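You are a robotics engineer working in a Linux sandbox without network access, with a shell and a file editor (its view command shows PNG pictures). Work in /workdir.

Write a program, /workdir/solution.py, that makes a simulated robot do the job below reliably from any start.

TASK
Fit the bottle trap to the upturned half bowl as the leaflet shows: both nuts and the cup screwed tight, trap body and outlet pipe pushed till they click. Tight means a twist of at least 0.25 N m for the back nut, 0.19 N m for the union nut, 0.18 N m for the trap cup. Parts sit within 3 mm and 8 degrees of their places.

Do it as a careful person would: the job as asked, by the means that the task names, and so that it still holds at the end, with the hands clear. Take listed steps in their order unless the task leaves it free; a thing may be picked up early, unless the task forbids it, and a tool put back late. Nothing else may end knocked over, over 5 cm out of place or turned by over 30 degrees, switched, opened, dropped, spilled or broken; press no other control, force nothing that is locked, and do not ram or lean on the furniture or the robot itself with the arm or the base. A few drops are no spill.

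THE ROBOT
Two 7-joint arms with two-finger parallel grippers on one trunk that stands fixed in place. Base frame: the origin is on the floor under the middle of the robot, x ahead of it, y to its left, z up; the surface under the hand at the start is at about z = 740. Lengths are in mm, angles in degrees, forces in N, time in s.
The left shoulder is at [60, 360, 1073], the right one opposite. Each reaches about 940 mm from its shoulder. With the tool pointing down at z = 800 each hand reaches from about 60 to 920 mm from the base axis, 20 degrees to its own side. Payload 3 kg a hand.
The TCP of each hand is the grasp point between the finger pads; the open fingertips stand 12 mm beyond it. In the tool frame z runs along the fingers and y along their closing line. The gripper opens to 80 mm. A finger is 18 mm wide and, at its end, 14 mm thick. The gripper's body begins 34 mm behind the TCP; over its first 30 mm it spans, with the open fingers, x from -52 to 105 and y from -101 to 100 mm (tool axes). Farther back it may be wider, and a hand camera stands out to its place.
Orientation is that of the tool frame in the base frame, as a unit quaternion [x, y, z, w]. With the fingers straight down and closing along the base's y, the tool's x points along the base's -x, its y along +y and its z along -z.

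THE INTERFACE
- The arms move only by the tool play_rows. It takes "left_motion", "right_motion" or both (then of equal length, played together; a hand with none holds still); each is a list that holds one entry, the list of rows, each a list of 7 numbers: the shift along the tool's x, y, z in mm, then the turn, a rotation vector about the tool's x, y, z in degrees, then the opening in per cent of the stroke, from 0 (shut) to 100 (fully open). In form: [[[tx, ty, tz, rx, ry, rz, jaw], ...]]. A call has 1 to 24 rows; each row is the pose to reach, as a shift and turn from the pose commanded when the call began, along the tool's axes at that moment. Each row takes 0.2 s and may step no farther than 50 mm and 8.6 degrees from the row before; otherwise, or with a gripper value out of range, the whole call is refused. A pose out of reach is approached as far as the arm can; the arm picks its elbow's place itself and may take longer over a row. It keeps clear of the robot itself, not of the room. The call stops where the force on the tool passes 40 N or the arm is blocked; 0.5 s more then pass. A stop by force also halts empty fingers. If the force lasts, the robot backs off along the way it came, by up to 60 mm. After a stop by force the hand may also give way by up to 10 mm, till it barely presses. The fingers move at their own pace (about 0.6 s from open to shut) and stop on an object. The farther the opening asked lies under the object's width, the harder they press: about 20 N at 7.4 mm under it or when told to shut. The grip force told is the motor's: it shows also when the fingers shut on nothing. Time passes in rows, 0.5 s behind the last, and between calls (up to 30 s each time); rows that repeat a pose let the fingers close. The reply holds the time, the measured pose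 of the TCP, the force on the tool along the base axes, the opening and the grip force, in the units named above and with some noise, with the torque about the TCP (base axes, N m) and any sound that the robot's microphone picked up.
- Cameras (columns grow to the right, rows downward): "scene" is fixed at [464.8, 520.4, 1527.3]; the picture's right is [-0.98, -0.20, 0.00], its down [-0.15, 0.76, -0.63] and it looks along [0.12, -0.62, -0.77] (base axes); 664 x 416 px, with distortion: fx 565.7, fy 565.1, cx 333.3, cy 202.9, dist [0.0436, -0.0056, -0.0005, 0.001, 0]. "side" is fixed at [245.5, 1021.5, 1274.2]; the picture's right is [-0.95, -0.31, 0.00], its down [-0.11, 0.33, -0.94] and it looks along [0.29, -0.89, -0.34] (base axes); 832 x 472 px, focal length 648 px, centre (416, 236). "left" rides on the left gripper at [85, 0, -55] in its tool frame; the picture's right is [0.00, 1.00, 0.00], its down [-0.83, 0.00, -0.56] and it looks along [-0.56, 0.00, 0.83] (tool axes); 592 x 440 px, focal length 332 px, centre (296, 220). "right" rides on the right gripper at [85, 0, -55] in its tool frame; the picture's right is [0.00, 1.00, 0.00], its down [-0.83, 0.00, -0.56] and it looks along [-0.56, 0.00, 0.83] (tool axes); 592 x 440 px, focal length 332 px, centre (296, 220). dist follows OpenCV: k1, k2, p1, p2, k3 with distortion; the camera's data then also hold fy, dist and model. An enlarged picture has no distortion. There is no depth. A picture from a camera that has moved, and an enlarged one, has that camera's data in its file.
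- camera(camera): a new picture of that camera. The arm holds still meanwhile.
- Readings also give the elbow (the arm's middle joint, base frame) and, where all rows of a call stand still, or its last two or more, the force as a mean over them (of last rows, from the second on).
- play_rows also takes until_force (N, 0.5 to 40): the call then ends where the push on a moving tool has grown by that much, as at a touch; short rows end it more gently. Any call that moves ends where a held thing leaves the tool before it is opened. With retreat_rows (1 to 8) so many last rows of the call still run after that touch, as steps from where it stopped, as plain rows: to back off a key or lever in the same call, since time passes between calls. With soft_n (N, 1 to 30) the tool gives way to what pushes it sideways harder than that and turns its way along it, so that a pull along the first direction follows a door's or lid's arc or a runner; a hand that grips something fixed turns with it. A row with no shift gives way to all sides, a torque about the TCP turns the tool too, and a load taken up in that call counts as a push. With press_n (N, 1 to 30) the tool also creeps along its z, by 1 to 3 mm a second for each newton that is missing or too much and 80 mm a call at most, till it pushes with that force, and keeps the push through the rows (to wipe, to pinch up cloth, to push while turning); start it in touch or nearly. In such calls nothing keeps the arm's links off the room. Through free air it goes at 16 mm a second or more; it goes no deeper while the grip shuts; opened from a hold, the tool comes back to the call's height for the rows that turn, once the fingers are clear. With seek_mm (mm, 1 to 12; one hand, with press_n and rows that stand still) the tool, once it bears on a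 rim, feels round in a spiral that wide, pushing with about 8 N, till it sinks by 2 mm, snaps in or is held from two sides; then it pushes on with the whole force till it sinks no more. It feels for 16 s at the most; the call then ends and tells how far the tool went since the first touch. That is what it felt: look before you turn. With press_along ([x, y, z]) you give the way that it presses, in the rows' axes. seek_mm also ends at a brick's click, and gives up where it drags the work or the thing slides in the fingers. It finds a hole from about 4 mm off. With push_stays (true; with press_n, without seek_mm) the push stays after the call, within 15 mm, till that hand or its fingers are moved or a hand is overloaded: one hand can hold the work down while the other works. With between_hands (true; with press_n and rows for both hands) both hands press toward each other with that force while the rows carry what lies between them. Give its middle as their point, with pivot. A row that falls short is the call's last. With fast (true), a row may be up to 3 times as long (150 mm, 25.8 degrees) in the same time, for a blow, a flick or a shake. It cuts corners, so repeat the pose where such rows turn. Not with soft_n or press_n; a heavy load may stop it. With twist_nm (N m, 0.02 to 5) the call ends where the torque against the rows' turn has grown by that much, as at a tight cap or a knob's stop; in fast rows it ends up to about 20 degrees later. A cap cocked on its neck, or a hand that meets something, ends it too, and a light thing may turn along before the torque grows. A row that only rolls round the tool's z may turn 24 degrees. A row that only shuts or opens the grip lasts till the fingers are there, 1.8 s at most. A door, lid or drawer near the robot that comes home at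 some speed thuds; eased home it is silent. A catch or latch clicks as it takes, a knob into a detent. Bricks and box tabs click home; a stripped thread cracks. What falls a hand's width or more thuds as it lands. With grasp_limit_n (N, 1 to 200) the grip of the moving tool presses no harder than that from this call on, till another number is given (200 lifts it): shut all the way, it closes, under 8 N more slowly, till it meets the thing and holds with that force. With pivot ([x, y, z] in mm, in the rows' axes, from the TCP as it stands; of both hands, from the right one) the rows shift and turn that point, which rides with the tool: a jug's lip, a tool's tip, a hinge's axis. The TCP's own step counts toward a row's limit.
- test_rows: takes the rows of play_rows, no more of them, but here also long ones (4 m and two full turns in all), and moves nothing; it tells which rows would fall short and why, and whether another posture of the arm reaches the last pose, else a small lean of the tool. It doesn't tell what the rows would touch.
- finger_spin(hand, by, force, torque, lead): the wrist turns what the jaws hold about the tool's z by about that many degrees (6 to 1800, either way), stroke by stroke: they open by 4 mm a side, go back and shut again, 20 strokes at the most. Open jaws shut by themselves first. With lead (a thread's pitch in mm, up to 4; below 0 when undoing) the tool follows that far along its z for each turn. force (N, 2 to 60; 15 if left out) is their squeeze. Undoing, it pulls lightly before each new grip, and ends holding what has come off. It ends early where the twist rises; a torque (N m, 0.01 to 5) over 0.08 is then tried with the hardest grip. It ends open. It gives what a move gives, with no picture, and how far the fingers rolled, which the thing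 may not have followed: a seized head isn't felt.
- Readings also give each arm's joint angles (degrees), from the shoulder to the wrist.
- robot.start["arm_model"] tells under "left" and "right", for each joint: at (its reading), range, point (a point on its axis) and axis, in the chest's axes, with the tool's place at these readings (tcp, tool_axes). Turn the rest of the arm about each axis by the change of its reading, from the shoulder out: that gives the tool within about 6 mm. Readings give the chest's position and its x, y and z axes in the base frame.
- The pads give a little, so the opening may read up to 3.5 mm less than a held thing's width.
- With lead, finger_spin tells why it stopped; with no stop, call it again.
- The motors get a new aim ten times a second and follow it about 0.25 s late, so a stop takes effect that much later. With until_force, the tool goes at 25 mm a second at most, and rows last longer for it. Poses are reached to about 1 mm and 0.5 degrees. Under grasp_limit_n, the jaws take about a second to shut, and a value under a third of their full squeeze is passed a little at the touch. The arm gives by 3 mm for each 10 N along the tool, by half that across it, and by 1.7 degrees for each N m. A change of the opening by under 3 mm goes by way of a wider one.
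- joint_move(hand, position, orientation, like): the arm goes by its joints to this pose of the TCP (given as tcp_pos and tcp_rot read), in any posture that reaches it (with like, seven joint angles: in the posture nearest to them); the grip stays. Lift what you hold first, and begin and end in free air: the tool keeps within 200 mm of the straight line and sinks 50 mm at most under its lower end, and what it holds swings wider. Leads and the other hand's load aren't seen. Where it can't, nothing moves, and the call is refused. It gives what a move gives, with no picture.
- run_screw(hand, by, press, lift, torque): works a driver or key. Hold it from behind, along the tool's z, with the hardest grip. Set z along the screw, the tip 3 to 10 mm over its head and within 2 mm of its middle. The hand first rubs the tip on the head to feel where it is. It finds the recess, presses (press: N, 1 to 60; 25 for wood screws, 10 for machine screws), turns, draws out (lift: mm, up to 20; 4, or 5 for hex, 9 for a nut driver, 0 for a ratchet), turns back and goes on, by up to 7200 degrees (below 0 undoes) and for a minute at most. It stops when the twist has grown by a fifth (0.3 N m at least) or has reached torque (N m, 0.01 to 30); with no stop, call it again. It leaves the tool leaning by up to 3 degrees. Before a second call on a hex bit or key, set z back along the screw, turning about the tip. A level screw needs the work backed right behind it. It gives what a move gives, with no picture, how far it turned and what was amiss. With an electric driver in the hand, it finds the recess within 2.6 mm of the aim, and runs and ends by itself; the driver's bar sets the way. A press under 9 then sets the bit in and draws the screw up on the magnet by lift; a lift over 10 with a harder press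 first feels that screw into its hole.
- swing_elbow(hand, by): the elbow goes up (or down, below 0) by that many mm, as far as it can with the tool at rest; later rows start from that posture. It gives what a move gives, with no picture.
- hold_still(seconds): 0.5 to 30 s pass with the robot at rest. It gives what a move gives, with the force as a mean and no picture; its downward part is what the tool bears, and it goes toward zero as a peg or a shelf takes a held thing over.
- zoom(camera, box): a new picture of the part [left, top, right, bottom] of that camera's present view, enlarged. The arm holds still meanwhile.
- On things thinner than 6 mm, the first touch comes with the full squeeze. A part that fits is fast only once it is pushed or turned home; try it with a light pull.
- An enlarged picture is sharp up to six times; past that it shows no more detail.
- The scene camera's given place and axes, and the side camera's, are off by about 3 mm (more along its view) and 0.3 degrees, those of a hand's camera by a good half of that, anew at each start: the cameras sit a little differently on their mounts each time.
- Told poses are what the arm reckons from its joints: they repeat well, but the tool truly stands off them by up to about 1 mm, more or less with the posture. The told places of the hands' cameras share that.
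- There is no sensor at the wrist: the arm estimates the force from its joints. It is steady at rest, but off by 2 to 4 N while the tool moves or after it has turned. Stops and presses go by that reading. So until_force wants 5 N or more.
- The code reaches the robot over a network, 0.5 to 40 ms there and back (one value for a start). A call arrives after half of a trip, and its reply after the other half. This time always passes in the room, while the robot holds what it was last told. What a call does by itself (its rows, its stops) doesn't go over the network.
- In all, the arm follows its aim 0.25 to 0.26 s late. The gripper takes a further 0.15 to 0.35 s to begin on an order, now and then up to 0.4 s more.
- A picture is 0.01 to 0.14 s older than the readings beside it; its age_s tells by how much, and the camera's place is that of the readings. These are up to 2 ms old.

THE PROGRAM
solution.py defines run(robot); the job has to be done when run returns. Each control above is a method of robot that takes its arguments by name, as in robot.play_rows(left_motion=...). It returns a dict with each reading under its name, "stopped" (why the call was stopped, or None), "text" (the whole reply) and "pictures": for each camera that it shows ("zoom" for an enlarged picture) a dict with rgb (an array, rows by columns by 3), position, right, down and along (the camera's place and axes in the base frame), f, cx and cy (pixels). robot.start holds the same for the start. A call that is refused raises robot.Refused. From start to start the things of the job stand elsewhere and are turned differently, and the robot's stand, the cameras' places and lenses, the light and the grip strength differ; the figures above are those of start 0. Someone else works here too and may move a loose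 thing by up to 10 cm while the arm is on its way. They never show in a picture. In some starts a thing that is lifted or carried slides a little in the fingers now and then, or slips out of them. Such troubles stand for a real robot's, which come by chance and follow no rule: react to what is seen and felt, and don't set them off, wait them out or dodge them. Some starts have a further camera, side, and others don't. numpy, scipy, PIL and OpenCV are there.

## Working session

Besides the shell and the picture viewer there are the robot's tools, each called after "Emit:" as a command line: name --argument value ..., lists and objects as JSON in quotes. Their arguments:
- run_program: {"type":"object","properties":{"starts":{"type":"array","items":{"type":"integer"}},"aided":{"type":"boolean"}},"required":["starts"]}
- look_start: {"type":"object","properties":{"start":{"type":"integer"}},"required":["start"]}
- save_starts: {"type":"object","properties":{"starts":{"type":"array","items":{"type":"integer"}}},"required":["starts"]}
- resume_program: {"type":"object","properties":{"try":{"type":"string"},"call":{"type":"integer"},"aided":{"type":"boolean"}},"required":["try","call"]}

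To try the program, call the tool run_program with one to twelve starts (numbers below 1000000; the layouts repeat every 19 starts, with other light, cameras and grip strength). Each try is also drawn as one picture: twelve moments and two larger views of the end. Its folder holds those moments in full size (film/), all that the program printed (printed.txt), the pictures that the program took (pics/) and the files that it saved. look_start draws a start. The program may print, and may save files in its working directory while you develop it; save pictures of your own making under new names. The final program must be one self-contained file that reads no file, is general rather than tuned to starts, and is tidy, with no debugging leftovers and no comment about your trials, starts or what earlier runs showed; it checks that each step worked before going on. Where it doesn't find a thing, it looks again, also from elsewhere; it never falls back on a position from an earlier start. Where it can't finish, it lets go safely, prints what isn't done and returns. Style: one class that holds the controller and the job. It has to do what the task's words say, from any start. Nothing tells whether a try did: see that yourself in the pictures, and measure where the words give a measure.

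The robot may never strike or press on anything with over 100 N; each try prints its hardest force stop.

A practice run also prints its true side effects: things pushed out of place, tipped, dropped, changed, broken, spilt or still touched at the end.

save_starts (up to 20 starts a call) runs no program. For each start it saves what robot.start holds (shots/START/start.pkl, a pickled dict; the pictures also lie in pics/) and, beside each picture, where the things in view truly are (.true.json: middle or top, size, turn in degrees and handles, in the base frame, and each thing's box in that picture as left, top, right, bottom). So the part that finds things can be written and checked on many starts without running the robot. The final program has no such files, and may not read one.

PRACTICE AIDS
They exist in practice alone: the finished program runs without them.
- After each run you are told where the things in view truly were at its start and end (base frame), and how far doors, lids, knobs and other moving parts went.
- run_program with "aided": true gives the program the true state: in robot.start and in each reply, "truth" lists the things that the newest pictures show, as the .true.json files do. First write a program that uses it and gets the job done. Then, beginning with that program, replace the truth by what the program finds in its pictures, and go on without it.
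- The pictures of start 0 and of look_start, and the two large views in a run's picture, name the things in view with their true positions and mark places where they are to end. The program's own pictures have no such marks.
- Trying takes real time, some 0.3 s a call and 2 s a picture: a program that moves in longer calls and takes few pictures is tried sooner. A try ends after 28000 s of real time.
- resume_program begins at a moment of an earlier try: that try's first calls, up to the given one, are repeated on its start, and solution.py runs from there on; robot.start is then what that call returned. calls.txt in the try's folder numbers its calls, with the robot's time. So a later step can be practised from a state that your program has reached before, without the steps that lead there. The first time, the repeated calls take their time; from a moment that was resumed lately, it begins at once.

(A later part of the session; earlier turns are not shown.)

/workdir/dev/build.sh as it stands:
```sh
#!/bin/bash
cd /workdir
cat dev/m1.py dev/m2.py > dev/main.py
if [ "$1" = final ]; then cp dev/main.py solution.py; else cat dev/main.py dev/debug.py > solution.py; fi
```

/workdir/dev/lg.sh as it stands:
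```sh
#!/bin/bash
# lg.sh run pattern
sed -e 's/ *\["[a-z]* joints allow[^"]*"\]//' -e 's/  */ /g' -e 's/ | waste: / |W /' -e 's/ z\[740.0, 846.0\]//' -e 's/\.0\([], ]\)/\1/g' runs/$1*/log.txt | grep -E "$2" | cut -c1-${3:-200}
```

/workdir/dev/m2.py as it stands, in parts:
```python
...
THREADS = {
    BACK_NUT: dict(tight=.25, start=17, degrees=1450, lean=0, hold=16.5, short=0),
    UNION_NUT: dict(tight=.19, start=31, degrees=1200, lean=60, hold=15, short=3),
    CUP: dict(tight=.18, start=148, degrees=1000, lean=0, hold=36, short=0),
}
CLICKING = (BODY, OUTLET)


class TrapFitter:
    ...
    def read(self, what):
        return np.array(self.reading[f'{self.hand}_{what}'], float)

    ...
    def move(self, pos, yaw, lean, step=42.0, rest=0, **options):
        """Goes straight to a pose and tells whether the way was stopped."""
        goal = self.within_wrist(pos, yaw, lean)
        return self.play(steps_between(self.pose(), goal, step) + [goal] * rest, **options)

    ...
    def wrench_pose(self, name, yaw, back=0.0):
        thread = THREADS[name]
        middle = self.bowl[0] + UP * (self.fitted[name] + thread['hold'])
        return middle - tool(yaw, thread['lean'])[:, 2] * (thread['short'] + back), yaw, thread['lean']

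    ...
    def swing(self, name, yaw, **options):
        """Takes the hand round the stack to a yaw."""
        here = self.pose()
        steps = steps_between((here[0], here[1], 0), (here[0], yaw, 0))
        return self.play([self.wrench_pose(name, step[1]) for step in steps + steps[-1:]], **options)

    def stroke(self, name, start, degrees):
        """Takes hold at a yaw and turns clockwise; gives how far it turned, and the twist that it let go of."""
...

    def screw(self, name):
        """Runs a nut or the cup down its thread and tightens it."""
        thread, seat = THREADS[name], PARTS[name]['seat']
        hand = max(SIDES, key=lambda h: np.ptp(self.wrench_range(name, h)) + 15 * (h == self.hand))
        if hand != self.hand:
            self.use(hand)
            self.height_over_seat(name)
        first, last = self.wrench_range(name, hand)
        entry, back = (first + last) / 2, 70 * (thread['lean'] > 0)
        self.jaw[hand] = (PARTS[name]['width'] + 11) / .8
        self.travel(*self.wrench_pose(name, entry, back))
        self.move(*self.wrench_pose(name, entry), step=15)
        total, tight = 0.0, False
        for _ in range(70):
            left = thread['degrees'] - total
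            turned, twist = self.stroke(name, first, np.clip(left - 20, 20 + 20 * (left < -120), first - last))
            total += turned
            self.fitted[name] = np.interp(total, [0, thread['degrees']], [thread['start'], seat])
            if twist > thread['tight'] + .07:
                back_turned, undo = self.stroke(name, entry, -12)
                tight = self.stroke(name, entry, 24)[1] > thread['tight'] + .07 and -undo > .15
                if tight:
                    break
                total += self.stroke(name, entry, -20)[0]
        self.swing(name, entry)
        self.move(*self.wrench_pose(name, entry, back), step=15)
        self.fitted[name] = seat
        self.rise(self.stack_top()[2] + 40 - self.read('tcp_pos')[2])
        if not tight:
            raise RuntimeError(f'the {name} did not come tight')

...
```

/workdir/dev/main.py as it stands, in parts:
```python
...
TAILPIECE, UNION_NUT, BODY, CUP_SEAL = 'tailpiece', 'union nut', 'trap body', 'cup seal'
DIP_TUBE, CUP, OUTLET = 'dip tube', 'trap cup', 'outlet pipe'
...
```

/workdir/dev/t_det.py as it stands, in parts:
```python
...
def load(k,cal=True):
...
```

```bash
cd /workdir && dev/lg.sh 028 'free|shut|turn|hold|open|TRUE' 110 | grep -v call | sed -e 's/^\[[0-9]* //' -e 's/ T \[ *[-0-9.]* *[-0-9.]* */ T[/' -e 's/F \[[^]]*  *\([-0-9.]*\) *\]/Fz \1/' -e 's/ w [0-9.]*//' | paste - - | cut -c1-170
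```

```text
377.4] free err 0.22 T[0.31] Fz 0.7 z 829.1	379.4] shut err 0.22 T[0.23] Fz 1.5 z 829.1
380.3] turn err 0.12 T[0.37] Fz 7.1 z 828.5	381.3] hold err 0.12 T[0.34] Fz 7.2 z 828.5
382.2] turn err -0.10 T[0.17] Fz 7.7 z 828.2	383.3] hold err -0.10 T[0.13] Fz 7.7 z 828.2
384.2] turn err 0.03 T[0.15] Fz 6.1 z 828.2	385.2] hold err 0.03 T[0.11] Fz 5.6 z 828.2
386.1] turn err 0.37 T[0.2 ] Fz 6.6 z 828.2	387.2] hold err 0.26 T[0.17] Fz 6.9 z 828.2
388.1] turn err -0.11 T[0.46] Fz 7.7 z 827.9	389.1] hold err -0.23 T[0.41] Fz 7.1 z 827.9
390] turn err 0.32 T[0.46] Fz 5.7 z 827.2	391.1] hold err 0.10 T[0.45] Fz  z 827.2
392] turn err 0.18 T[0.32] Fz 6.9 z 826.8	393] hold err 0.04 T[0.26] Fz 6.1 z 826.8
393.9] turn err 0.12 T[0.38] Fz 6.3 z 826.0	395] hold err -0.02 T[0.31] Fz 6.4 z 826.0
395.9] turn err 0.04 T[0.3 ] Fz 7.7 z 824.8	396.9] hold err -0.10 T[0.15] Fz 7.3 z 824.7
397.8] turn err 0.03 T[0.25] Fz 4.7 z 823.7	398.9] hold err 0.03 T[0.22] Fz 4.7 z 823.7
401.4] hold2 err -0.08 T[0.12] Fz 4.4 z 823.7	403.3] open err -0.08 T[-0.08] Fz -0.1 z 823.7
403.3] TRUE back nut: [604, -73] z[818, 832] yaw -100 tilt 0 |W [604, -73] yaw -89 tilt 0	405.3] free err -0.36 T[0.07] Fz 0.8 z 830.6
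406.8] shut err -0.01 T[0.28] Fz 1.4 z 830.8	407.8] turn err 0.23 T[0.3 ] Fz 7.2 z 830.4
408.8] hold err 0.23 T[0.23] Fz 6.8 z 830.4	409.7] turn err 0.36 T[0.37] Fz 8.1 z 830.4
410.7] hold err 0.24 T[0.39] Fz 8.4 z 830.4	411.6] turn err 0.03 T[0.5 ] Fz 7.7 z 830.0
412.7] hold err -0.21 T[0.35] Fz 7.7 z 830.0	413.6] turn err 0.37 T[0.61] Fz 7.7 z 829.7
414.6] hold err 0.26 T[0.53] Fz 7.8 z 829.7	415.5] turn err 0.24 T[0.51] Fz 7.1 z 829.5
416.6] hold err 0.00 T[0.38] Fz 7.2 z 829.5	417.5] turn err 0.32 T[0.39] Fz 6.9 z 828.9
418.5] hold err 0.10 T[0.28] Fz 6.9 z 828.9	421] hold2 err -0.01 T[0.22] Fz 6.8 z 828.9
423] open err -0.15 T[0.1 ] Fz 0.5 z 828.9	423] TRUE back nut: [605, -73] z[818, 832] yaw -111 tilt 0 |W [605, -73] yaw -89 tilt 0
424.5] free err -0.70 T[0.09] Fz 0.9 z 830.5	426.2] shut err -0.47 T[0.23] Fz 1.8 z 830.6
427.1] turn err -0.49 T[-0.04] Fz 7.1 z 830.7	428.1] hold err -0.38 T[-0.01] Fz 7.5 z 830.6
429] turn err -0.40 T[-0.18] Fz  z 830.1	430.1] hold err -0.17 T[-0.03] Fz  z 830.1
431] turn err -0.07 T[-0.05] Fz 6.8 z 830.1	432] hold err 0.04 T[0.05] Fz 6.9 z 830.1
432.9] turn err -0.09 T[-0.11] Fz 8.5 z 830.2	433.9] hold err 0.02 T[-0.01] Fz 7.9 z 830.2
436.5] hold2 err 0.26 T[0.06] Fz  z 830.2	438.2] open err 0.26 T[0.13] Fz 1.3 z 830.2
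438.2] TRUE back nut: [605, -73] z[818, 832] yaw -106 tilt 0 |W [605, -73] yaw -89 tilt 0	439.6] free err 0.44 T[0.1 ] Fz -0.3 z 829.6
441.1] shut err 0.21 T[0.21] Fz 0.6 z 829.6	442] turn err 0.23 T[0.4 ] Fz 3.6 z 830.3
443] hold err 0.12 T[0.35] Fz 2.9 z 830.3	444] turn err 0.60 T[0.57] Fz 4.4 z 830.3
445] hold err 0.48 T[0.48] Fz 4.5 z 830.3	445.9] turn err -0.10 T[0.28] Fz 3.9 z 830.2
446.9] hold err -0.21 T[0.16] Fz 2.5 z 830.2	447.9] turn err 0.26 T[0.5 ] Fz 3.3 z 830.2
448.9] hold err 0.13 T[0.41] Fz 3.6 z 830.2	449.8] turn err 0.36 T[0.47] Fz 3.8 z 830.2
450.8] hold err -0.00 T[0.42] Fz 3.9 z 830.2	451.8] turn err 0.32 T[0.63] Fz  z 830.1
452.8] hold err -0.01 T[0.45] Fz 3.9 z 830.1	455.3] hold2 err -0.15 T[0.25] Fz 3.5 z 830.1
457.2] open err -0.15 T[0.07] Fz -0.1 z 830.0	457.2] TRUE back nut: [607, -75] z[818, 832] yaw -121 tilt 0 |W [607, -75] yaw -92 tilt 0
460] free err -0.34 T[0.04] Fz -0.9 z 832.9	462] shut err -0.34 T[-0.23] Fz -0.3 z 833.9
463] turn err 0.54 T[0.11] Fz 8.9 z 833.7	464] hold err 0.29 T[0.12] Fz 8.1 z 833.7
464.9] turn err 0.21 T[0.23] Fz 8.1 z 833.9	465.9] hold err -0.11 T[0.09] Fz 8.9 z 833.8
466.9] turn err 0.94 T[0.36] Fz 7.7 z 833.5	467.9] hold err 0.46 T[0.2 ] Fz 7.7 z 833.4
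468.8] turn err 0.22 T[0.27] Fz 9.9 z 833.8	469.8] hold err -0.27 T[0.21] Fz 8.1 z 833.7
470.7] turn err 0.70 T[0.02] Fz 10.2 z 833.7	471.8] hold err 0.22 T[0.16] Fz 9.4 z 833.7
472.7] turn err 0.13 T[0.51] Fz 6.8 z 833.8	473.7] hold err -0.03 T[0.34] Fz 7.7 z 833.7
476.2] hold2 err -0.28 T[0.15] Fz 9.2 z 833.7	478.4] open err -0.28 T[0.03] Fz -1.4 z 833.7
478.4] TRUE back nut: [603, -75] z[818, 832] yaw -124 tilt 0 |W [603, -75] yaw -95 tilt 0	480] free err -0.34 T[0. ] Fz -0.9 z 829.7
481.5] shut err -0.43 T[0.06] Fz  z 830.0	482.8] turn err 1.03 T[0.38] Fz 7.3 z 830.1
483.8] hold err 0.79 T[0.25] Fz 6.7 z 830.1	486.4] hold2 err 0.54 T[0.11] Fz 6.2 z 830.1
488.3] open err 0.54 T[0. ] Fz -1.3 z 830.0	488.3] TRUE back nut: [604, -74] z[818, 832] yaw -126 tilt 0 |W [604, -74] yaw -95 tilt 0
489.9] free err -0.34 T[-0.03] Fz  z 828.9	491.9] shut err -0.34 T[-0.1 ] Fz -0.8 z 828.9
493.2] turn err 0.79 T[0.54] Fz  z 827.1	494.2] hold err 0.63 T[0.38] Fz 6.8 z 827.1
496.8] hold2 err 0.54 T[0.14] Fz 7.2 z 827.1	498.7] open err 0.54 T[0.08] Fz 0.3 z 827.1
498.7] TRUE back nut: [603, -75] z[818, 832] yaw -126 tilt 0 |W [603, -75] yaw -95 tilt 0	
```

```bash
cd /workdir && python - <<'EOF'
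import re
s = open('dev/m2.py').read()
a = s.index("        total, tight = 0.0, False\n")
b = s.index("        self.swing(name, entry)\n        self.move(*self.wrench_pose(name, entry, back), step=15)")
s = s[:a] + """        total, tight = 0.0, False
        for _ in range(45):
            left = thread['degrees'] - total
            turned, twist = self.stroke(name, first, np.clip(left - 10, BITE if left > -110 else 60, first - last))
            total += turned * (twist < FIRM or turned > BITE + 5)
            self.fitted[name] = np.interp(total, [0, thread['degrees']], [thread['start'], seat])
            if twist > FIRM:
                tight = self.tighten(name, first, doubt=thread['lean'] > 0 or total < thread['degrees'] - 60)
                if tight:
                    break
""" + s[b:]
s = s.replace('''    def screw(self, name):''', '''    def tighten(self, name, yaw, doubt):
        """Tightens in short bites. In doubt it first tries backward, where a mere catch runs free."""
        best = max(self.stroke(name, yaw, BITE)[1] for _ in range(2))
        if doubt:
            if -self.stroke(name, yaw - 2 * BITE, -BITE)[1] < .17:
                return False
            best = max(self.stroke(name, yaw, BITE)[1] for _ in range(3))
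        return best > THREADS[name]['tight'] + .08

    def screw(self, name):''')
s = s.replace("CLICKING = (BODY, OUTLET)\n", "BITE = 17\nFIRM = .22\nCLICKING = (BODY, OUTLET)\n")
open('dev/m2.py', 'w').write(s)
EOF
dev/build.sh
```

```text
(no output)
```

Emit:
run_program --starts '[39,40,41,42,43,44]' --aided true

```text
start 39: the program ran to its end; ended at 540 s after 313 calls; force stops 0; side effects: none; picture: runs/029_start39/film.png
truly, at the start (base frame, mm): upturned half bowl middle [640.0, 61.0, 793.0], turned -80.0 degrees; rubber washer middle [541.0, 255.0, 751.0], turned -92.0 degrees; fibre washer middle [631.0, 251.0, 750.0], turned -92.0 degrees; flanged seal middle [464.0, 250.0, 748.0], turned 71.0 degrees; flanged tailpiece middle [781.0, -104.0, 771.0], turned -83.0 degrees; dip tube middle [650.0, -119.0, 774.0], turned 122.0 degrees; cup seal middle [721.0, 247.0, 751.0], turned -92.0 degrees; back nut middle [424.0, 151.0, 747.0], turned 4.0 degrees; union nut middle [784.0, -187.0, 751.0], turned -35.0 degrees; trap body middle [621.0, -200.0, 777.0], turned 179.0 degrees; trap cup middle [472.0, -219.0, 764.0], turned -70.0 degrees; outlet pipe middle [433.0, -11.0, 777.0], turned 15.0 degrees; blue filter cartridge middle [595.0, 362.0, 782.0], turned -90.0 degrees; white filter cartridge middle [685.0, 362.0, 782.0], turned -90.0 degrees; outlet elbow middle [570.0, 443.0, 763.0], turned -90.0 degrees; end stopper middle [655.0, 430.0, 754.0], turned -90.0 degrees
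truly, at the end (base frame, mm): upturned half bowl middle [640.0, 61.0, 793.0], turned -93.0 degrees; rubber washer middle [640.0, 61.0, 812.0], turned -106.0 degrees; fibre washer middle [640.0, 61.0, 816.0], turned -107.0 degrees; flanged seal middle [640.0, 61.0, 845.0], turned 71.0 degrees; flanged tailpiece middle [641.0, 61.0, 879.0], turned -84.0 degrees; dip tube middle [650.0, -119.0, 774.0], turned 122.0 degrees; cup seal middle [721.0, 247.0, 751.0], turned -92.0 degrees; back nut middle [640.0, 61.0, 825.0], turned -23.0 degrees; union nut middle [640.0, 61.0, 852.0], turned -25.0 degrees; trap body middle [621.0, -200.0, 777.0], turned 179.0 degrees; trap cup middle [472.0, -219.0, 764.0], turned -70.0 degrees; outlet pipe middle [433.0, -11.0, 777.0], turned 15.0 degrees; spray arm middle [460.0, -505.0, 750.0], turned -90.0 degrees; blue nozzle middle [537.0, -535.0, 747.0], turned -90.0 degrees; orange nozzle middle [537.0, -475.0, 749.0], turned -90.0 degrees; bridge link middle [570.0, 516.0, 763.0], turned -90.0 degrees
Stopped: row 1 steps farther than a row can; nothing moved. Not done: union nut, trap body, cup seal, dip tube, trap cup, outlet pipe.
done 5 time 539.8

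start 40: the program ran to its end; ended at 511 s after 290 calls; force stops 0; side effects: wa union is still touched; picture: runs/029_start40/film.png
truly, at the start (base frame, mm): upturned half bowl middle [660.0, -15.0, 793.0], turned -90.0 degrees; rubber washer middle [580.0, 205.0, 751.0], turned -92.0 degrees; fibre washer middle [670.0, 202.0, 750.0], turned -92.0 degrees; flanged seal middle [470.0, -46.0, 748.0], turned 144.0 degrees; flanged tailpiece middle [467.0, -216.0, 771.0], turned -106.0 degrees; dip tube middle [513.0, -282.0, 774.0], turned 82.0 degrees; cup seal middle [760.0, 199.0, 751.0], turned -92.0 degrees; back nut middle [486.0, 175.0, 747.0], turned 30.0 degrees; union nut middle [796.0, -222.0, 751.0], turned 109.0 degrees; trap body middle [619.0, -153.0, 777.0], turned -5.0 degrees; trap cup middle [604.0, -262.0, 764.0], turned -105.0 degrees; outlet pipe middle [755.0, 125.0, 777.0], turned 111.0 degrees; fine filter middle [507.0, -355.0, 769.0], turned -90.0 degrees; blue filter cartridge middle [645.0, 312.0, 782.0], turned -90.0 degrees; sump seal middle [605.0, -355.0, 751.0], turned -90.0 degrees; seal rest middle [605.0, -355.0, 744.0], turned -90.0 degrees
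truly, at the end (base frame, mm): upturned half bowl middle [661.0, -15.0, 793.0], turned -93.0 degrees; rubber washer middle [662.0, -14.0, 812.0], turned -96.0 degrees; fibre washer middle [661.0, -14.0, 816.0], turned -101.0 degrees; flanged seal middle [661.0, -15.0, 845.0], turned 145.0 degrees; flanged tailpiece middle [661.0, -15.0, 879.0], turned -106.0 degrees; dip tube middle [513.0, -282.0, 774.0], turned 82.0 degrees; cup seal middle [761.0, 199.0, 751.0], turned -92.0 degrees; back nut middle [661.0, -15.0, 825.0], turned -12.0 degrees; union nut middle [329.0, -520.0, 1089.0], turned 147.0 degrees; trap body middle [619.0, -153.0, 777.0], turned -5.0 degrees; trap cup middle [604.0, -262.0, 764.0], turned -105.0 degrees; outlet pipe middle [755.0, 125.0, 777.0], turned 111.0 degrees; spray arm middle [510.0, -555.0, 750.0], turned -90.0 degrees; fine filter middle [507.0, -355.0, 769.0], turned -90.0 degrees; blue nozzle middle [587.0, -465.0, 747.0], turned -90.0 degrees; blue nozzle middle [587.0, -585.0, 747.0], turned -90.0 degrees
Stopped: the stack is not where it was. Not done: union nut, trap body, cup seal, dip tube, trap cup, outlet pipe.
done 5 time 510.8

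start 41: the program ran to its end; ended at 914 s after 521 calls; force stops 0; side effects: wa ring is still touched; picture: runs/029_start41/film.png
truly, at the start (base frame, mm): upturned half bowl middle [610.0, -15.0, 793.0], turned -90.0 degrees; rubber washer middle [609.0, 144.0, 751.0], turned -92.0 degrees; fibre washer middle [699.0, 141.0, 750.0], turned -92.0 degrees; flanged seal middle [407.0, -20.0, 748.0], turned 151.0 degrees; flanged tailpiece middle [803.0, 3.0, 771.0], turned -108.0 degrees; dip tube middle [525.0, -257.0, 774.0], turned 74.0 degrees; cup seal middle [789.0, 139.0, 751.0], turned -92.0 degrees; back nut middle [463.0, 146.0, 747.0], turned 165.0 degrees; union nut middle [775.0, -199.0, 751.0], turned -101.0 degrees; trap body middle [650.0, -195.0, 777.0], turned -100.0 degrees; trap cup middle [545.0, -162.0, 764.0], turned 29.0 degrees; outlet pipe middle [406.0, -248.0, 777.0], turned -96.0 degrees; sump seal middle [555.0, -355.0, 751.0], turned -90.0 degrees; seal rest middle [555.0, -355.0, 744.0], turned -90.0 degrees; flat screen middle [695.0, -355.0, 750.0], turned -90.0 degrees; fine filter middle [457.0, -355.0, 769.0], turned -90.0 degrees
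truly, at the end (base frame, mm): upturned half bowl middle [615.0, -13.0, 793.0], turned -143.0 degrees; rubber washer middle [615.0, -14.0, 812.0], turned -144.0 degrees; fibre washer middle [615.0, -13.0, 816.0], turned -145.0 degrees; flanged seal middle [615.0, -14.0, 845.0], turned 112.0 degrees; flanged tailpiece middle [615.0, -14.0, 879.0], turned -158.0 degrees; dip tube middle [525.0, -257.0, 774.0], turned 74.0 degrees; cup seal middle [330.0, 521.0, 1094.0], turned -57.0 degrees; back nut middle [615.0, -13.0, 825.0], turned 101.0 degrees; union nut middle [615.0, -13.0, 844.0], turned 119.0 degrees; trap body middle [603.0, -34.0, 924.0], turned -122.0 degrees; trap cup middle [545.0, -162.0, 764.0], turned 29.0 degrees; outlet pipe middle [406.0, -248.0, 777.0], turned -96.0 degrees; spray arm middle [460.0, -555.0, 750.0], turned -90.0 degrees; fine filter middle [457.0, -355.0, 769.0], turned -90.0 degrees; orange nozzle middle [537.0, -525.0, 749.0], turned -90.0 degrees; blue nozzle middle [537.0, -465.0, 747.0], turned -90.0 degrees
Stopped: the left hand did not get to [614. -13. 971.]. Not done: cup seal, dip tube, trap cup, outlet pipe.
done 7 time 914.2

start 42: the program ran to its end; ended at 853 s after 498 calls; force stops 0; side effects: wa dip is still touched; picture: runs/029_start42/film.png
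truly, at the start (base frame, mm): upturned half bowl middle [621.0, -41.0, 793.0], turned -85.0 degrees; rubber washer middle [601.0, 135.0, 751.0], turned -91.0 degrees; fibre washer middle [691.0, 134.0, 750.0], turned -91.0 degrees; flanged seal middle [419.0, 23.0, 748.0], turned 109.0 degrees; flanged tailpiece middle [750.0, -177.0, 771.0], turned 0.0 degrees; dip tube middle [581.0, -215.0, 774.0], turned 106.0 degrees; cup seal middle [781.0, 132.0, 751.0], turned -91.0 degrees; back nut middle [484.0, 138.0, 747.0], turned 37.0 degrees; union nut middle [683.0, -289.0, 751.0], turned 140.0 degrees; trap body middle [449.0, -220.0, 777.0], turned 86.0 degrees; trap cup middle [565.0, -309.0, 764.0], turned -20.0 degrees; outlet pipe middle [435.0, -320.0, 777.0], turned 155.0 degrees; blue filter cartridge middle [595.0, 262.0, 782.0], turned -90.0 degrees; white filter cartridge middle [685.0, 262.0, 782.0], turned -90.0 degrees; outlet elbow middle [570.0, 342.0, 763.0], turned -90.0 degrees; end stopper middle [655.0, 330.0, 754.0], turned -90.0 degrees
truly, at the end (base frame, mm): upturned half bowl middle [622.0, -41.0, 793.0], turned -109.0 degrees; rubber washer middle [622.0, -41.0, 812.0], turned -115.0 degrees; fibre washer middle [622.0, -41.0, 816.0], turned -115.0 degrees; flanged seal middle [621.0, -41.0, 845.0], turned 91.0 degrees; flanged tailpiece middle [622.0, -41.0, 879.0], turned -18.0 degrees; dip tube middle [330.0, -520.0, 1066.0], turned 46.0 degrees; cup seal middle [622.0, -41.0, 950.0], turned -91.0 degrees; back nut middle [622.0, -41.0, 825.0], turned 0.0 degrees; union nut middle [622.0, -41.0, 844.0], turned 34.0 degrees; trap body middle [614.0, -64.0, 924.0], turned -108.0 degrees; trap cup middle [565.0, -309.0, 764.0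], turned -20.0 degrees; outlet pipe middle [435.0, -320.0, 777.0], turned 155.0 degrees; fine filter middle [457.0, -405.0, 769.0], turned -90.0 degrees; spray arm middle [460.0, -605.0, 750.0], turned -90.0 degrees; blue nozzle middle [537.0, -515.0, 747.0], turned -90.0 degrees; orange nozzle middle [537.0, -575.0, 749.0], turned -90.0 degrees
Stopped: the stack is not where it was. Not done: dip tube, trap cup, outlet pipe.
done 8 time 852.8

start 43: the program ran to its end; ended at 439 s after 238 calls; force stops 0; side effects: wa hat is still touched; picture: runs/029_start43/film.png
truly, at the start (base frame, mm): upturned half bowl middle [667.0, -83.0, 793.0], turned -89.0 degrees; rubber washer middle [573.0, 146.0, 751.0], turned -92.0 degrees; fibre washer middle [663.0, 143.0, 750.0], turned -92.0 degrees; flanged seal middle [666.0, 56.0, 748.0], turned 17.0 degrees; flanged tailpiece middle [753.0, -220.0, 771.0], turned 77.0 degrees; dip tube middle [462.0, 24.0, 774.0], turned 43.0 degrees; cup seal middle [753.0, 139.0, 751.0], turned -92.0 degrees; back nut middle [470.0, 132.0, 747.0], turned 75.0 degrees; union nut middle [815.0, -318.0, 751.0], turned -1.0 degrees; trap body middle [649.0, -283.0, 777.0], turned -87.0 degrees; trap cup middle [469.0, -117.0, 764.0], turned -173.0 degrees; outlet pipe middle [444.0, -265.0, 777.0], turned -150.0 degrees; blue filter cartridge middle [595.0, 262.0, 782.0], turned -90.0 degrees; white filter cartridge middle [685.0, 262.0, 782.0], turned -90.0 degrees; fine filter middle [457.0, -405.0, 769.0], turned -90.0 degrees; sump seal middle [555.0, -405.0, 751.0], turned -90.0 degrees
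truly, at the end (base frame, mm): upturned half bowl middle [668.0, -82.0, 793.0], turned -101.0 degrees; rubber washer middle [668.0, -83.0, 812.0], turned -104.0 degrees; fibre washer middle [668.0, -82.0, 816.0], turned -126.0 degrees; flanged seal middle [329.0, 520.0, 1089.0], turned 97.0 degrees; flanged tailpiece middle [753.0, -220.0, 771.0], turned 77.0 degrees; dip tube middle [462.0, 24.0, 774.0], turned 43.0 degrees; cup seal middle [755.0, 139.0, 751.0], turned -92.0 degrees; back nut middle [668.0, -82.0, 825.0], turned 52.0 degrees; union nut middle [815.0, -318.0, 751.0], turned -1.0 degrees; trap body middle [649.0, -283.0, 777.0], turned -87.0 degrees; trap cup middle [469.0, -117.0, 764.0], turned -173.0 degrees; outlet pipe middle [444.0, -265.0, 777.0], turned -150.0 degrees; fine filter middle [457.0, -405.0, 769.0], turned -90.0 degrees; spray arm middle [460.0, -605.0, 750.0], turned -90.0 degrees; blue nozzle middle [537.0, -515.0, 747.0], turned -90.0 degrees; pressure gauge middle [570.0, 495.0, 763.0], turned -90.0 degrees
Stopped: the left hand did not get to [ 672. -106.  885.]. Not done: flanged seal, tailpiece, union nut, trap body, cup seal, dip tube, trap cup, outlet pipe.
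done 3 time 438.5

start 44: the program ran to its end; ended at 521 s after 303 calls; force stops 0; side effects: none; picture: runs/029_start44/film.png
truly, at the start (base frame, mm): upturned half bowl middle [681.0, -23.0, 793.0], turned -87.0 degrees; rubber washer middle [634.0, 203.0, 751.0], turned -88.0 degrees; fibre washer middle [724.0, 205.0, 750.0], turned -88.0 degrees; flanged seal middle [499.0, -7.0, 748.0], turned 176.0 degrees; flanged tailpiece middle [781.0, -158.0, 771.0], turned -3.0 degrees; dip tube middle [572.0, 113.0, 774.0], turned -105.0 degrees; cup seal middle [814.0, 208.0, 751.0], turned -88.0 degrees; back nut middle [543.0, 189.0, 747.0], turned -74.0 degrees; union nut middle [866.0, -279.0, 751.0], turned -114.0 degrees; trap body middle [676.0, -212.0, 777.0], turned -80.0 degrees; trap cup middle [526.0, -267.0, 764.0], turned -129.0 degrees; outlet pipe middle [492.0, -145.0, 777.0], turned 156.0 degrees; blue filter cartridge middle [645.0, 312.0, 782.0], turned -90.0 degrees; fine filter middle [507.0, -355.0, 769.0], turned -90.0 degrees; sump seal middle [605.0, -355.0, 751.0], turned -90.0 degrees; outlet elbow middle [620.0, 393.0, 763.0], turned -90.0 degrees
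truly, at the end (base frame, mm): upturned half bowl middle [681.0, -23.0, 793.0], turned -93.0 degrees; rubber washer middle [681.0, -23.0, 812.0], turned -144.0 degrees; fibre washer middle [681.0, -22.0, 816.0], turned -124.0 degrees; flanged seal middle [681.0, -23.0, 845.0], turned 176.0 degrees; flanged tailpiece middle [682.0, -23.0, 879.0], turned -3.0 degrees; dip tube middle [572.0, 113.0, 774.0], turned -105.0 degrees; cup seal middle [815.0, 208.0, 751.0], turned -88.0 degrees; back nut middle [681.0, -23.0, 825.0], turned -93.0 degrees; union nut middle [681.0, -23.0, 852.0], turned -116.0 degrees; trap body middle [676.0, -212.0, 777.0], turned -80.0 degrees; trap cup middle [526.0, -267.0, 764.0], turned -129.0 degrees; outlet pipe middle [492.0, -145.0, 777.0], turned 156.0 degrees; spray arm middle [510.0, -555.0, 750.0], turned -90.0 degrees; fine filter middle [507.0, -355.0, 769.0], turned -90.0 degrees; orange nozzle middle [587.0, -525.0, 749.0], turned -90.0 degrees; blue nozzle middle [587.0, -465.0, 747.0], turned -90.0 degrees
Stopped: the right hand did not get to [679. -23. 858.]. Not done: union nut, trap body, cup seal, dip tube, trap cup, outlet pipe.
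done 5 time 520.6
```

```bash
cd /workdir; for s in 39 40 43 44; do echo "== $s"; dev/lg.sh 029_start$s '.' 190 | grep -v "call {'until" | tail -9 | cut -c1-190; done
```

```text
== 39
[309 528.7] fit53 height_over_seat [640.54 60.73 810.23] axis [-0. -0.] yaw -79.5 score 0.80 seen 1.00
[309 528.7] over seat union nut 0.23 bowl [640.68 60.81 810. ] union nut: [640, 61] z[841, 862] yaw -25 tilt 0 |W [640, 61] yaw -93 tilt 0
[309 528.7] wrench_range (union nut left) -> (-97.26 -192.26)
[309 528.7] wrench_range (union nut right) -> (200.93 115.93)
[309 528.7] wrench_range (union nut right) -> (200.93 115.93)
[310 528.7] call {} [613.7, 67.8, 943.5] F [0.5, 1, 0.6] T -0.56 w 66.3 g 0.1 q7 -19.4 ['right hand out of reach, approached as far as the arm can: row 14 (row 14: joint 3 at its end (1 is a
[310 532.9] !! screw (union nut) Refused('row 1 steps farther than a row can; nothing moved')
[310 532.9] !! fit_part (union nut) Refused('row 1 steps farther than a row can; nothing moved')
[312 539.8] END ['rubber washer', 'fibre washer', 'back nut', 'flanged seal', 'tailpiece']
== 40
[283 497] lower ([ 794.31 -221.69 762.28] -40.00 -20) -> 0.02
[285 500.2] pick union nut right ([ 793.9 -221.9 792. ] -40.02 -19.78) held [ 5.38 -0. 21.77] 55.2 union nut: [796, -222] z[769, 791] yaw 109 tilt 1
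[287 503.9] fit46 measure_held [696.01 -42.58 930.85] axis [0.2 0.42] yaw -0.5 score 0.87 seen 0.80
[287 503.9] held [ 4.55 0.02 21.06] [-0.34 0.01 -0.94]
[288 503.9] fit47 measure_stack [661.92 -15.41 810.14] axis [ 0. -0.] yaw -93 score 0.38 seen 0.32
[288 503.9] !! aim (union nut) RuntimeError('the stack is not where it was')
[288 503.9] !! insert (union nut) RuntimeError('the stack is not where it was')
[288 503.9] !! fit_part (union nut) RuntimeError('the stack is not where it was')
[290 510.8] END ['rubber washer', 'fibre washer', 'back nut', 'flanged seal', 'tailpiece']
== 43
[232 426.9] call {} [669.6, -54.7, 884] F [-0.2, 1.7, -1.3] T -0.17 w 43.4 g 28 q7 -16.1 ['left hand out of reach, approached as far as the arm can: row 8 (row 8: joint 1 at its end (1 is at
[233 429.2] call {} [669.4, -55.8, 883.8] F [-0.4, 0.6, -1.3] T -0.09 w 43.4 g 27.7 q7 -15.8 ['left hand out of reach, approached as far as the arm can: row 1 (row 1: joint 1 at its end (1 i
[234 430] call {} [669, -55.9, 884.2] F [-0.1, -0.1, -1.1] T -0.14 w 43.4 g 27.9 q7 -15.8 ['left hand out of reach, approached as far as the arm can: row 1 (row 1: joint 1 at its end (1 is a
[235 430.7] call {} [668.9, -55.9, 884.2] F [-0.3, -0.1, -0.9] T -0.18 w 43.4 g 28.4 q7 -15.8 ['left hand out of reach, approached as far as the arm can: row 1 (row 1: joint 1 at its end (1 
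[236 431.4] call {} [668.9, -55.9, 884.2] F [-0.1, -0.3, -0.9] T -0.14 w 43.4 g 27.7 q7 -15.8 ['left hand out of reach, approached as far as the arm can: row 1 (row 1: joint 1 at its end (1 
[236 432.1] !! aim (flanged seal) RuntimeError('the left hand did not get to [ 672. -106. 885.]')
[236 432.1] !! insert (flanged seal) RuntimeError('the left hand did not get to [ 672. -106. 885.]')
[236 432.1] !! fit_part (flanged seal) RuntimeError('the left hand did not get to [ 672. -106. 885.]')
[238 438.5] END ['rubber washer', 'fibre washer', 'back nut']
== 44
[294 499.6] wrench_range (union nut left) -> (-116.63 -196.63)
[294 499.6] wrench_range (union nut right) -> (193.49 108.49)
[294 499.6] wrench_range (union nut right) -> (193.49 108.49)
[298 508.9] call {} [678, -22.7, 860] F [-4.8, 4.1, -0.5] T -0.64 w 67 g 0 q7 -110.7 ['right hand out of reach, approached as far as the arm can: row 1 (row 1: joint 6 at its end (1 is at th
[299 509.6] call {} [679, -22.7, 859.8] F [-4, 4.5, -1.1] T -0.65 w 67 g 0.1 q7 -125.1 ['right hand out of reach, approached as far as the arm can: row 2 (row 2: joint 6 at its end (1 is at 
[301 512.7] !! stroke (union nut 193.49 85.00) RuntimeError('the right hand did not get to [679. -23. 858.]')
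[301 512.7] !! screw (union nut) RuntimeError('the right hand did not get to [679. -23. 858.]')
[301 512.7] !! fit_part (union nut) RuntimeError('the right hand did not get to [679. -23. 858.]')
[303 520.6] END ['rubber washer', 'fibre washer', 'back nut', 'flanged seal', 'tailpiece']
```

```bash
cd /workdir && for s in 39 40 41 42 43 44; do echo "== $s"; dev/lg.sh 029_start$s 'stroke' 190 | sed -E 's/^\[([0-9]+) [0-9.]+\] stroke \((\w+) \w+ ([-0-9.]+) ([-0-9.]+)\) -> \(([-0-9.]+) ([-0-9.]+)\).*yaw ([-0-9]+) tilt [0-9]+ \|W.*yaw ([-0-9]+).*/\2 \4 \5 \6 \7 \8/' | awk '{ if ($1!=p) printf "\n%s: ", $1; p=$1; if ($2>45 && $4<0.2 && $2-$3<2) {n+=$3; printf "%.0f ", $3} else printf "[%.0f/%.0f T%s n%s b%s] ", $3, $2, $4, $5, $6 }'; echo; done
```

```text
== 39

back: 160 160 160 160 160 160 160 160 160 [17/17 T-0.01 n46 b-80] [17/17 T-0.05 n29 b-80] [17/17 T0.00 n13 b-80] [16/17 T0.37 n-3 b-80] [16/17 T0.43 n-17 b-88] [17/17 T0.36 n-23 b-93] 
== 40

back: 160 160 160 160 160 160 160 160 159 [17/17 T0.21 n-4 b-90] [17/17 T0.46 n-9 b-92] [16/17 T0.40 n-11 b-93] [16/17 T0.43 n-12 b-93] 
== 41

back: 160 160 160 [139/160 T0.03 n-93 b-90] [126/160 T0.02 n140 b-90] [147/160 T0.03 n-6 b-90] [105/160 T0.01 n-112 b-90] [105/160 T0.03 n143 b-90] [87/160 T-0.02 n57 b-90] [105/160 T0.03 n-48 b-90] 146 [16/17 T0.44 n154 b-90] [16/17 T0.41 n153 b-91] [17/17 T0.20 n151 b-93] 
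union: 95 95 95 95 95 95 95 95 95 95 95 [40/95 T0.11 n-101 b-96] [6/95 T0.14 n-106 b-98] [5/95 T0.11 n-110 b-103] [8/94 T0.03 n-115 b-107] [31/86 T0.07 n-141 b-109] 54 [16/17 T0.83 n151 b-113] [16/17 T0.46 n145 b-117] [16/17 T0.69 n135 b-127] [-16/-17 T-0.44 n144 b-124] [16/17 T0.61 n132 b-130] [16/17 T0.57 n127 b-135] [16/17 T0.37 n119 b-143] 
== 42

back: 160 160 160 160 160 160 160 160 160 [16/17 T0.29 n32 b-86] [16/17 T0.83 n22 b-89] [16/17 T0.48 n19 b-91] 
union: 95 95 95 95 95 95 95 95 95 95 95 95 [23/50 T-0.36 n61 b-91] [26/27 T0.80 n48 b-96] [16/17 T0.74 n44 b-100] [16/17 T0.80 n41 b-102] [-16/-17 T-0.44 n51 b-101] [16/17 T0.56 n41 b-103] [16/17 T0.51 n37 b-106] [16/17 T0.71 n34 b-109] 
== 43

back: 160 160 160 160 160 160 160 160 160 [17/17 T0.27 n63 b-91] [16/17 T0.27 n56 b-97] [16/17 T0.52 n52 b-101] 
== 44

back: 160 160 160 160 160 160 160 160 159 [15/17 T0.45 n-88 b-89] [16/17 T0.10 n-91 b-91] [16/17 T0.85 n-93 b-93] 
[301: [0/513 Tstroke n(union bnut] 
```

```bash
cd /workdir && python - <<'EOF'
import pickle, numpy as np
s = pickle.load(open('shots/0/start.pkl','rb'))
for h in ('left','right'):
    m = s['arm_model'][h]
    if h=='left': print(m if len(str(m))<1500 else {k:(v if len(str(v))<200 else '...') for k,v in m.items()})
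    for j in m['joints'] if isinstance(m, dict) and 'joints' in m else []: print(h, j['range'], j['axis'])
EOF
grep -h "out of reach" runs/029_start39/log.txt runs/029_start43/log.txt runs/029_start44/log.txt runs/029_start41/log.txt | sed 's/.*\[.\(left\|right\) hand out/\1/' | cut -c1-200 | sort | uniq -c | sort -rn | head -12; grep -c "out of reach" runs/029_*/log.txt; for s in 41 42; do echo "== $s"; dev/lg.sh 029_start$s '.' 170 | grep -v "call {'until" | grep -A30 "DONE union" | grep -v "grasps\|lower" | cut -c1-170; done
```

```text
{'at': [17.76, -0.47, 4.72, 114.62, 0.03, 65.86, 22.45], 'range': [[-164.0, 164.0], [-99.0, 99.0], [-164.0, 164.0], [6.0, 174.0], [-164.0, 164.0], [-33.0, 179.0], [-209.0, 119.0]], 'point': [[60.0, 360.0, 0.0], [60.0, 360.0, 0.0], [57.5, 360.8, 316.0], [133.8, 329.3, 316.7], [488.7, 182.4, 234.9], [488.7, 182.4, 234.9], [570.1, 148.8, 127.9]], 'axis': [[0.0, 0.0, -1.0], [0.305, 0.9524, 0.0], [0.0078, -0.0025, -1.0], [0.3823, 0.924, 0.0007], [-0.8433, 0.3486, 0.409], [0.3821, 0.9241, 0.0002], [0.0, -0.0002, 1.0]], 'slides': [False, False, False, False, False, False, False], 'tcp': [570.1, 148.8, 27.9], 'tool_axes': [[-1.0, 0.0002, 0.0], [0.0002, 1.0, 0.0002], [0.0, 0.0002, -1.0]]}
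      4 left of reach, approached as far as the arm can: row 1 (row 1: joint 1 at its end (1 is at the shoulder); short by 25.0 mm and 0.0 degrees)']
      1 right of reach, approached as far as the arm can: row 2 (row 2: joint 6 at its end (1 is at the shoulder); short by 3.0 mm and 1.0 degrees)']
      1 right of reach, approached as far as the arm can: row 14 (row 14: joint 3 at its end (1 is at the shoulder); short by 2.0 mm and 7.0 degrees)']
      1 right of reach, approached as far as the arm can: row 1 (row 1: joint 6 at its end (1 is at the shoulder); short by 5.0 mm and 4.0 degrees)']
      1 left of reach, approached as far as the arm can: row 8 (row 8: joint 1 at its end (1 is at the shoulder); short by 5.0 mm and 0.0 degrees)']
runs/029_start39/log.txt:1
runs/029_start40/log.txt:0
runs/029_start41/log.txt:0
runs/029_start42/log.txt:0
runs/029_start43/log.txt:5
runs/029_start44/log.txt:2
== 41
[439 795] DONE union nut cpu 84
[441 797.2] fit62 measure_bowl [615.57 -13.89 810.01] axis [-0. 0.] yaw -121.6 score 0.67 seen 0.86
[441 797.2] measure_bowl () -> None
[444 802.8] fit63 pick [ 653.78 -174.85 739.81] axis [-0. 0.] yaw -100.4 score 0.65 seen 1.00
[451 813.3] pick trap body right ([ 653.7 -174.7 827.1] 84.49 -0.08) held [-0.25 0. 56.8 ] 56.6 trap body: [650, -198] z[770, 846] yaw -99 tilt 0
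[453 817.4] fit64 measure_held [581.75 53.5 929.65] axis [-0.16 0.06] yaw -120.2 score 0.71 seen 0.70
[453 817.4] held [-0.1 -0.01 56.75] [-0. 0. -1.]
[454 817.4] fit65 measure_stack [615.72 -13.92 810.21] axis [-0. 0.] yaw -121.6 score 0.67 seen 0.80
[454 817.4] fit66 aim [615.7 -13.86 810.19] axis [-0. 0.] yaw -121.6 score 0.94 seen 1.00
[454 817.4] aim (trap body) -> ([615.56 -14.1 942.95] -297.94 -0.18 23.80)
[461 827.6] insert (trap body) -> True
[465 831.9] fit67 measure_stack [615.57 -13.91 810.16] axis [0. 0.] yaw -121.9 score 0.74 seen 1.00
[465 831.9] fit68 height_over_seat [615.58 -13.93 810.21] axis [0. 0.] yaw -121.9 score 0.79 seen 1.00
[465 831.9] over seat trap body 0.21 bowl [615.57 -13.91 810. ] trap body: [603, -34] z[887, 962] yaw -122 tilt 0 |W [615, -13] yaw -143 tilt 0
[465 831.9] DONE trap body cpu 89
[471 846.1] fit69 pick [790.06 138.08 749.26] axis [-0. 0.] yaw 179 score 0.96 seen 1.00
[478 855.3] pick cup seal left ([788.2 139. 788.2] -31.18 -9.71) held [-0.17 0. 9.68] 55.9 cup seal: [790, 139] z[779, 785] yaw -91 tilt 2
[480 859.8] fit70 measure_held [654.22 -36.48 981.22] axis [-1.33 1.2 ] yaw 179 score 0.42 seen 0.85
[480 859.8] fit71 measure_held [655.21 -37.02 982.47] axis [2.28 1.08] yaw 178.7 score 0.83 seen 0.80
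[480 859.8] fit72 measure_held [654.38 -36.64 982.96] axis [2.66 1.03] yaw 178.6 score 0.87 seen 0.78
[480 859.8] fit73 measure_held [662.85 -41.71 977.84] axis [-1.04 1.34] yaw 179 score 0.42 seen 0.93
[480 859.8] held [-1.13 0.05 8.45] [-0.2 0.03 -0.98]
[481 859.8] fit74 measure_stack [615.53 -14.09 809.87] axis [-0. -0.] yaw -121.4 score 0.70 seen 0.52
[481 859.8] fit75 aim [615.52 -14.09 809.89] axis [-0. -0.] yaw -121.4 score 0.83 seen 0.94
[481 859.8] aim (cup seal) -> ([613.14 -12.7 956.57] -31.21 -11.33 12.40)
== 42
[425 734.4] DONE union nut cpu 85
[427 736.4] fit53 measure_bowl [622.19 -41.03 810.13] axis [0. 0.] yaw -108.8 score 0.84 seen 0.79
[427 736.4] measure_bowl () -> None
[428 736.4] test_rows right hand would fall short: row 3, 4 (row 3: joint 7 at its end (1 is at the shoulder); short by 6 mm and 12 degrees; another posture of the arm re
[433 751.5] fit54 pick [ 447.05 -242.8 740.01] axis [-0. -0.] yaw 86 score 0.79 seen 1.00
[440 761.1] pick trap body left ([ 446.8 -242.7 827.5] -118.98 -0.20) held [-0.18 0. 57.5 ] 56.6 trap body: [448, -220] z[770, 845] yaw 86 tilt 0
[443 768.1] fit55 measure_held [682.73 -63.86 930.14] axis [ 0.3 -0.01] yaw -109.1 score 0.67 seen 0.69
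[443 768.1] held [-0.43 0.04 57.06] [-0. -0. -1.]
[444 768.1] fit56 measure_stack [621.26 -40.46 810.03] axis [ 0. -0.] yaw -108.8 score 0.62 seen 0.85
[444 768.1] fit57 aim [621.36 -40.85 810.17] axis [ 0. -0.] yaw -108.8 score 0.89 seen 1.00
[444 768.1] aim (trap body) -> ([620.93 -41.37 943.25] 46.53 -0.25 23.80)
[452 778.2] call {'press_n': 10} [621.2, -42, 943.9] F [-0.6, -2.1, 9.7] T 0.04 w 56.6 g 24.8 q7 75 ['heard: snap']
[452 780.3] insert (trap body) -> True
[456 785.5] fit58 measure_stack [621.69 -41.13 810.44] axis [0. 0.] yaw -108.5 score 0.68 seen 1.00
[456 785.5] fit59 height_over_seat [621.63 -41.18 810.59] axis [0. 0.] yaw -108.5 score 0.78 seen 1.00
[456 785.5] over seat trap body 0.59 bowl [621.69 -41.13 810. ] trap body: [614, -64] z[887, 962] yaw -109 tilt 0 |W [622, -41] yaw -109 tilt 0
[456 785.5] DONE trap body cpu 91
[457 785.5] test_rows left hand would fall short: row 3, 4 (row 3: joint 7 at its end (1 is at the shoulder); short by 32 mm and 73 degrees; another posture of the arm re
[460 790.5] fit60 pick [782.65 131.98 749.37] axis [-0. -0.] yaw 179.6 score 0.84 seen 1.00
[467 799.3] pick cup seal left ([779.4 130.9 788.1] 29.53 -20.01) held [ 0.58 -0. 10.54] 55.4 cup seal: [782, 133] z[778, 785] yaw -92 tilt 3
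[469 803.6] fit61 measure_held [643.97 -28.87 982.55] axis [0.34 0.28] yaw 179.6 score 0.35 seen 0.86
[469 803.6] fit62 measure_held [653.17 -23.6 980.84] axis [-2.8 -2.28] yaw 179.8 score 0.34 seen 0.93
[469 803.6] fit63 measure_held [639.16 -31.59 975.05] axis [18.13 10.49] yaw 177.7 score 0.28 seen 0.90
[469 803.6] fit64 measure_held [652.9 -23.78 980.15] axis [-4.39 -2.47] yaw 179.5 score 0.38 seen 0.93
[469 803.6] held [ 0.58 -0. 10.54] [-0.34 0. -0.94]
```

```bash
cd /workdir && dev/lg.sh 029_start41 '.' 150 | tail -12 | head -9| cut -c1-150; echo; dev/lg.sh 029_start42 '.' 150 | grep -v "call {'until" | grep -A30 "DONE cup seal" | grep -v "grasps\|lower" | cut -c1-150 | head -8; cat dev/mont.py; ls runs/029_start42/fit_0[67]*.jpg | tr '\n' ' '
```

```text
[509 894.5] call {'until_force': 7} [613.7, -13.1, 972.9] F [0.2, -0.1, 3.1] T -0.01 w 55.5 g 24.6 q7 16.6 stopped in row 5 (left hand): the force on 
[510 896] call {'until_force': 7} [613.3, -12.9, 973.4] F [0.1, 0.5, 2.5] T -0.07 w 55.5 g 24.5 q7 17.1 stopped in row 4 (left hand): the force on the
[510 897.4] lower ([613.41 -12.8 964.7 ] -31.60 -11.54 1.50) -> 8.70
[511 898.5] insert (cup seal) -> False
[513 900.8] fit82 measure_held [653.41 -37.41 980.76] axis [1.31 1.68] yaw 178.4 score 0.86 seen 0.78
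[513 900.8] held [-0.59 -0.01 7.9 ] [-0.2 0.04 -0.98]
[514 900.8] fit83 measure_stack [615.37 -14.26 809.99] axis [-0. -0.] yaw -121.3 score 0.72 seen 0.50
[514 900.8] fit84 aim [615.37 -14.26 809.98] axis [-0. 0.] yaw -121.3 score 0.82 seen 0.93
[514 900.8] aim (cup seal) -> ([613.54 -13.12 956.13] -31.47 -11.54 12.40)

[481 818] DONE cup seal cpu 94
[485 830.8] fit69 pick [ 582.36 -213.98 740.07] axis [-0. -0.] yaw 0 score 0.61 seen 1.00
[492 839.5] pick dip tube right ([ 581.9 -214.4 837.9] 60.00 -0.02) held [-0.23 -0. 67.4 ] 35.5 dip tube: [581, -215] z[770, 838] yaw 106 tilt 0
[495 845] fit70 measure_held [644.33 -1.57 981.57] axis [-0.13 -0.45] yaw 0.1 score 0.59 seen 0.77
[495 845] fit71 measure_held [643.77 -2.85 982.14] axis [ 0.21 -0.3 ] yaw 0.1 score 0.88 seen 0.77
[495 845] fit72 measure_held [643.58 -3.01 982.08] axis [0.92 1.17] yaw 0.1 score 0.60 seen 0.77
[495 845] fit73 measure_held [643.95 -2.31 982. ] axis [ 0.15 -0.57] yaw 0.1 score 0.81 seen 0.76
[495 845] held [ 0.92 -0.2 66.16] [-0. -0.01 -1. ]
import sys
from PIL import Image, ImageDraw
def mont(files,cols,out,scale=1.0,label=True):
    ims=[Image.open(f).convert('RGB') if isinstance(f,str) else f for f in files]
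    w=int(max(i.width for i in ims)*scale); h=int(max(i.height for i in ims)*scale)
    rows=(len(ims)+cols-1)//cols
    M=Image.new('RGB',(w*cols,h*rows))
    for k,(i,f) in enumerate(zip(ims,files)):
        i=i.resize((int(i.width*scale),int(i.height*scale)),Image.LANCZOS)
        if label and isinstance(f,str): ImageDraw.Draw(i).text((3,3),'/'.join(f.split('/')[-3:]).replace('/pics','')[-40:],fill=(255,255,0))
        M.paste(i,((k%cols)*w,(k//cols)*h))
    M.save(out)
if __name__=='__main__':
    mont(sys.argv[4:],int(sys.argv[2]),sys.argv[1],float(sys.argv[3]))
runs/029_start42/fit_060_pick.jpg runs/029_start42/fit_061_measure_held.jpg runs/029_start42/fit_062_measure_held.jpg runs/029_start42/fit_063_measure_held.jpg runs/029_start42/fit_064_measure_held.jpg runs/029_start42/fit_065_measure_stack.jpg runs/029_start42/fit_066_aim.jpg runs/029_start42/fit_067_measure_stack.jpg runs/029_start42/fit_068_height_over_seat.jpg runs/029_start42/fit_069_pick.jpg runs/029_start42/fit_070_measure_held.jpg runs/029_start42/fit_071_measure_held.jpg runs/029_start42/fit_072_measure_held.jpg runs/029_start42/fit_073_measure_held.jpg runs/029_start42/fit_074_measure_stack.jpg 
```

```bash
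cd /workdir && python dev/mont.py /tmp/m.png 3 0.8 runs/029_start40/fit_047*.jpg runs/029_start42/fit_074*.jpg runs/029_start42/fit_061*.jpg runs/029_start42/fit_068*.jpg runs/029_start41/fit_082*.jpg runs/029_start41/fit_084*.jpg;  dev/lg.sh 029_start41 '.' 130 | grep -A14 "481 859.8] aim" | cut -c1-130
```

```text
[481 859.8] aim (cup seal) -> ([613.14 -12.7 956.57] -31.21 -11.33 12.40)
[487 867.2] call {'until_force': 7} [613.5, -12.5, 973.2] F [0.5, 1.6, 4.4] T 0 w 55.5 g 25 q7 18.2 stopped in row 5 (left hand): 
[488 868.8] call {'until_force': 7} [613.7, -12.9, 973.4] F [1, 0.9, 1.3] T -0.11 w 55.5 g 25 q7 17.8 stopped in row 4 (left hand)
[488 870.2] lower ([613.14 -12.7 964.97] -31.21 -11.33 1.50) -> 8.43
[489 871.4] insert (cup seal) -> False
[491 873.7] fit76 measure_held [653.74 -37.41 981.15] axis [1.28 1.92] yaw 178.4 score 0.82 seen 0.78
[491 873.7] held [-0.94 0.04 8.09] [-0.2 0.04 -0.98]
[492 873.7] fit77 measure_stack [615.56 -13.96 809.95] axis [-0. -0.] yaw -121.3 score 0.71 seen 0.50
[492 873.7] fit78 aim [615.56 -13.96 809.95] axis [-0. 0.] yaw -121.3 score 0.81 seen 0.93
[492 873.7] aim (cup seal) -> ([613.39 -12.67 956.24] -31.51 -11.38 12.40)
[498 880.8] call {'until_force': 7} [613.9, -13, 972.9] F [0.5, 0.7, 2.3] T 0.04 w 55.5 g 24.9 q7 17.1 stopped in row 5 (left hand
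[499 882.3] call {'until_force': 7} [613.7, -13, 973.6] F [-0.5, 0.3, 2.7] T 0 w 55.5 g 24.9 q7 17.6 stopped in row 5 (left hand):
[499 883.8] lower ([613.39 -12.67 964.64] -31.51 -11.38 1.50) -> 8.96
[500 885] insert (cup seal) -> False
[502 887.3] fit79 measure_held [653.53 -37.63 981.39] axis [1.13 1.55] yaw 178.2 score 0.84 seen 0.79
```

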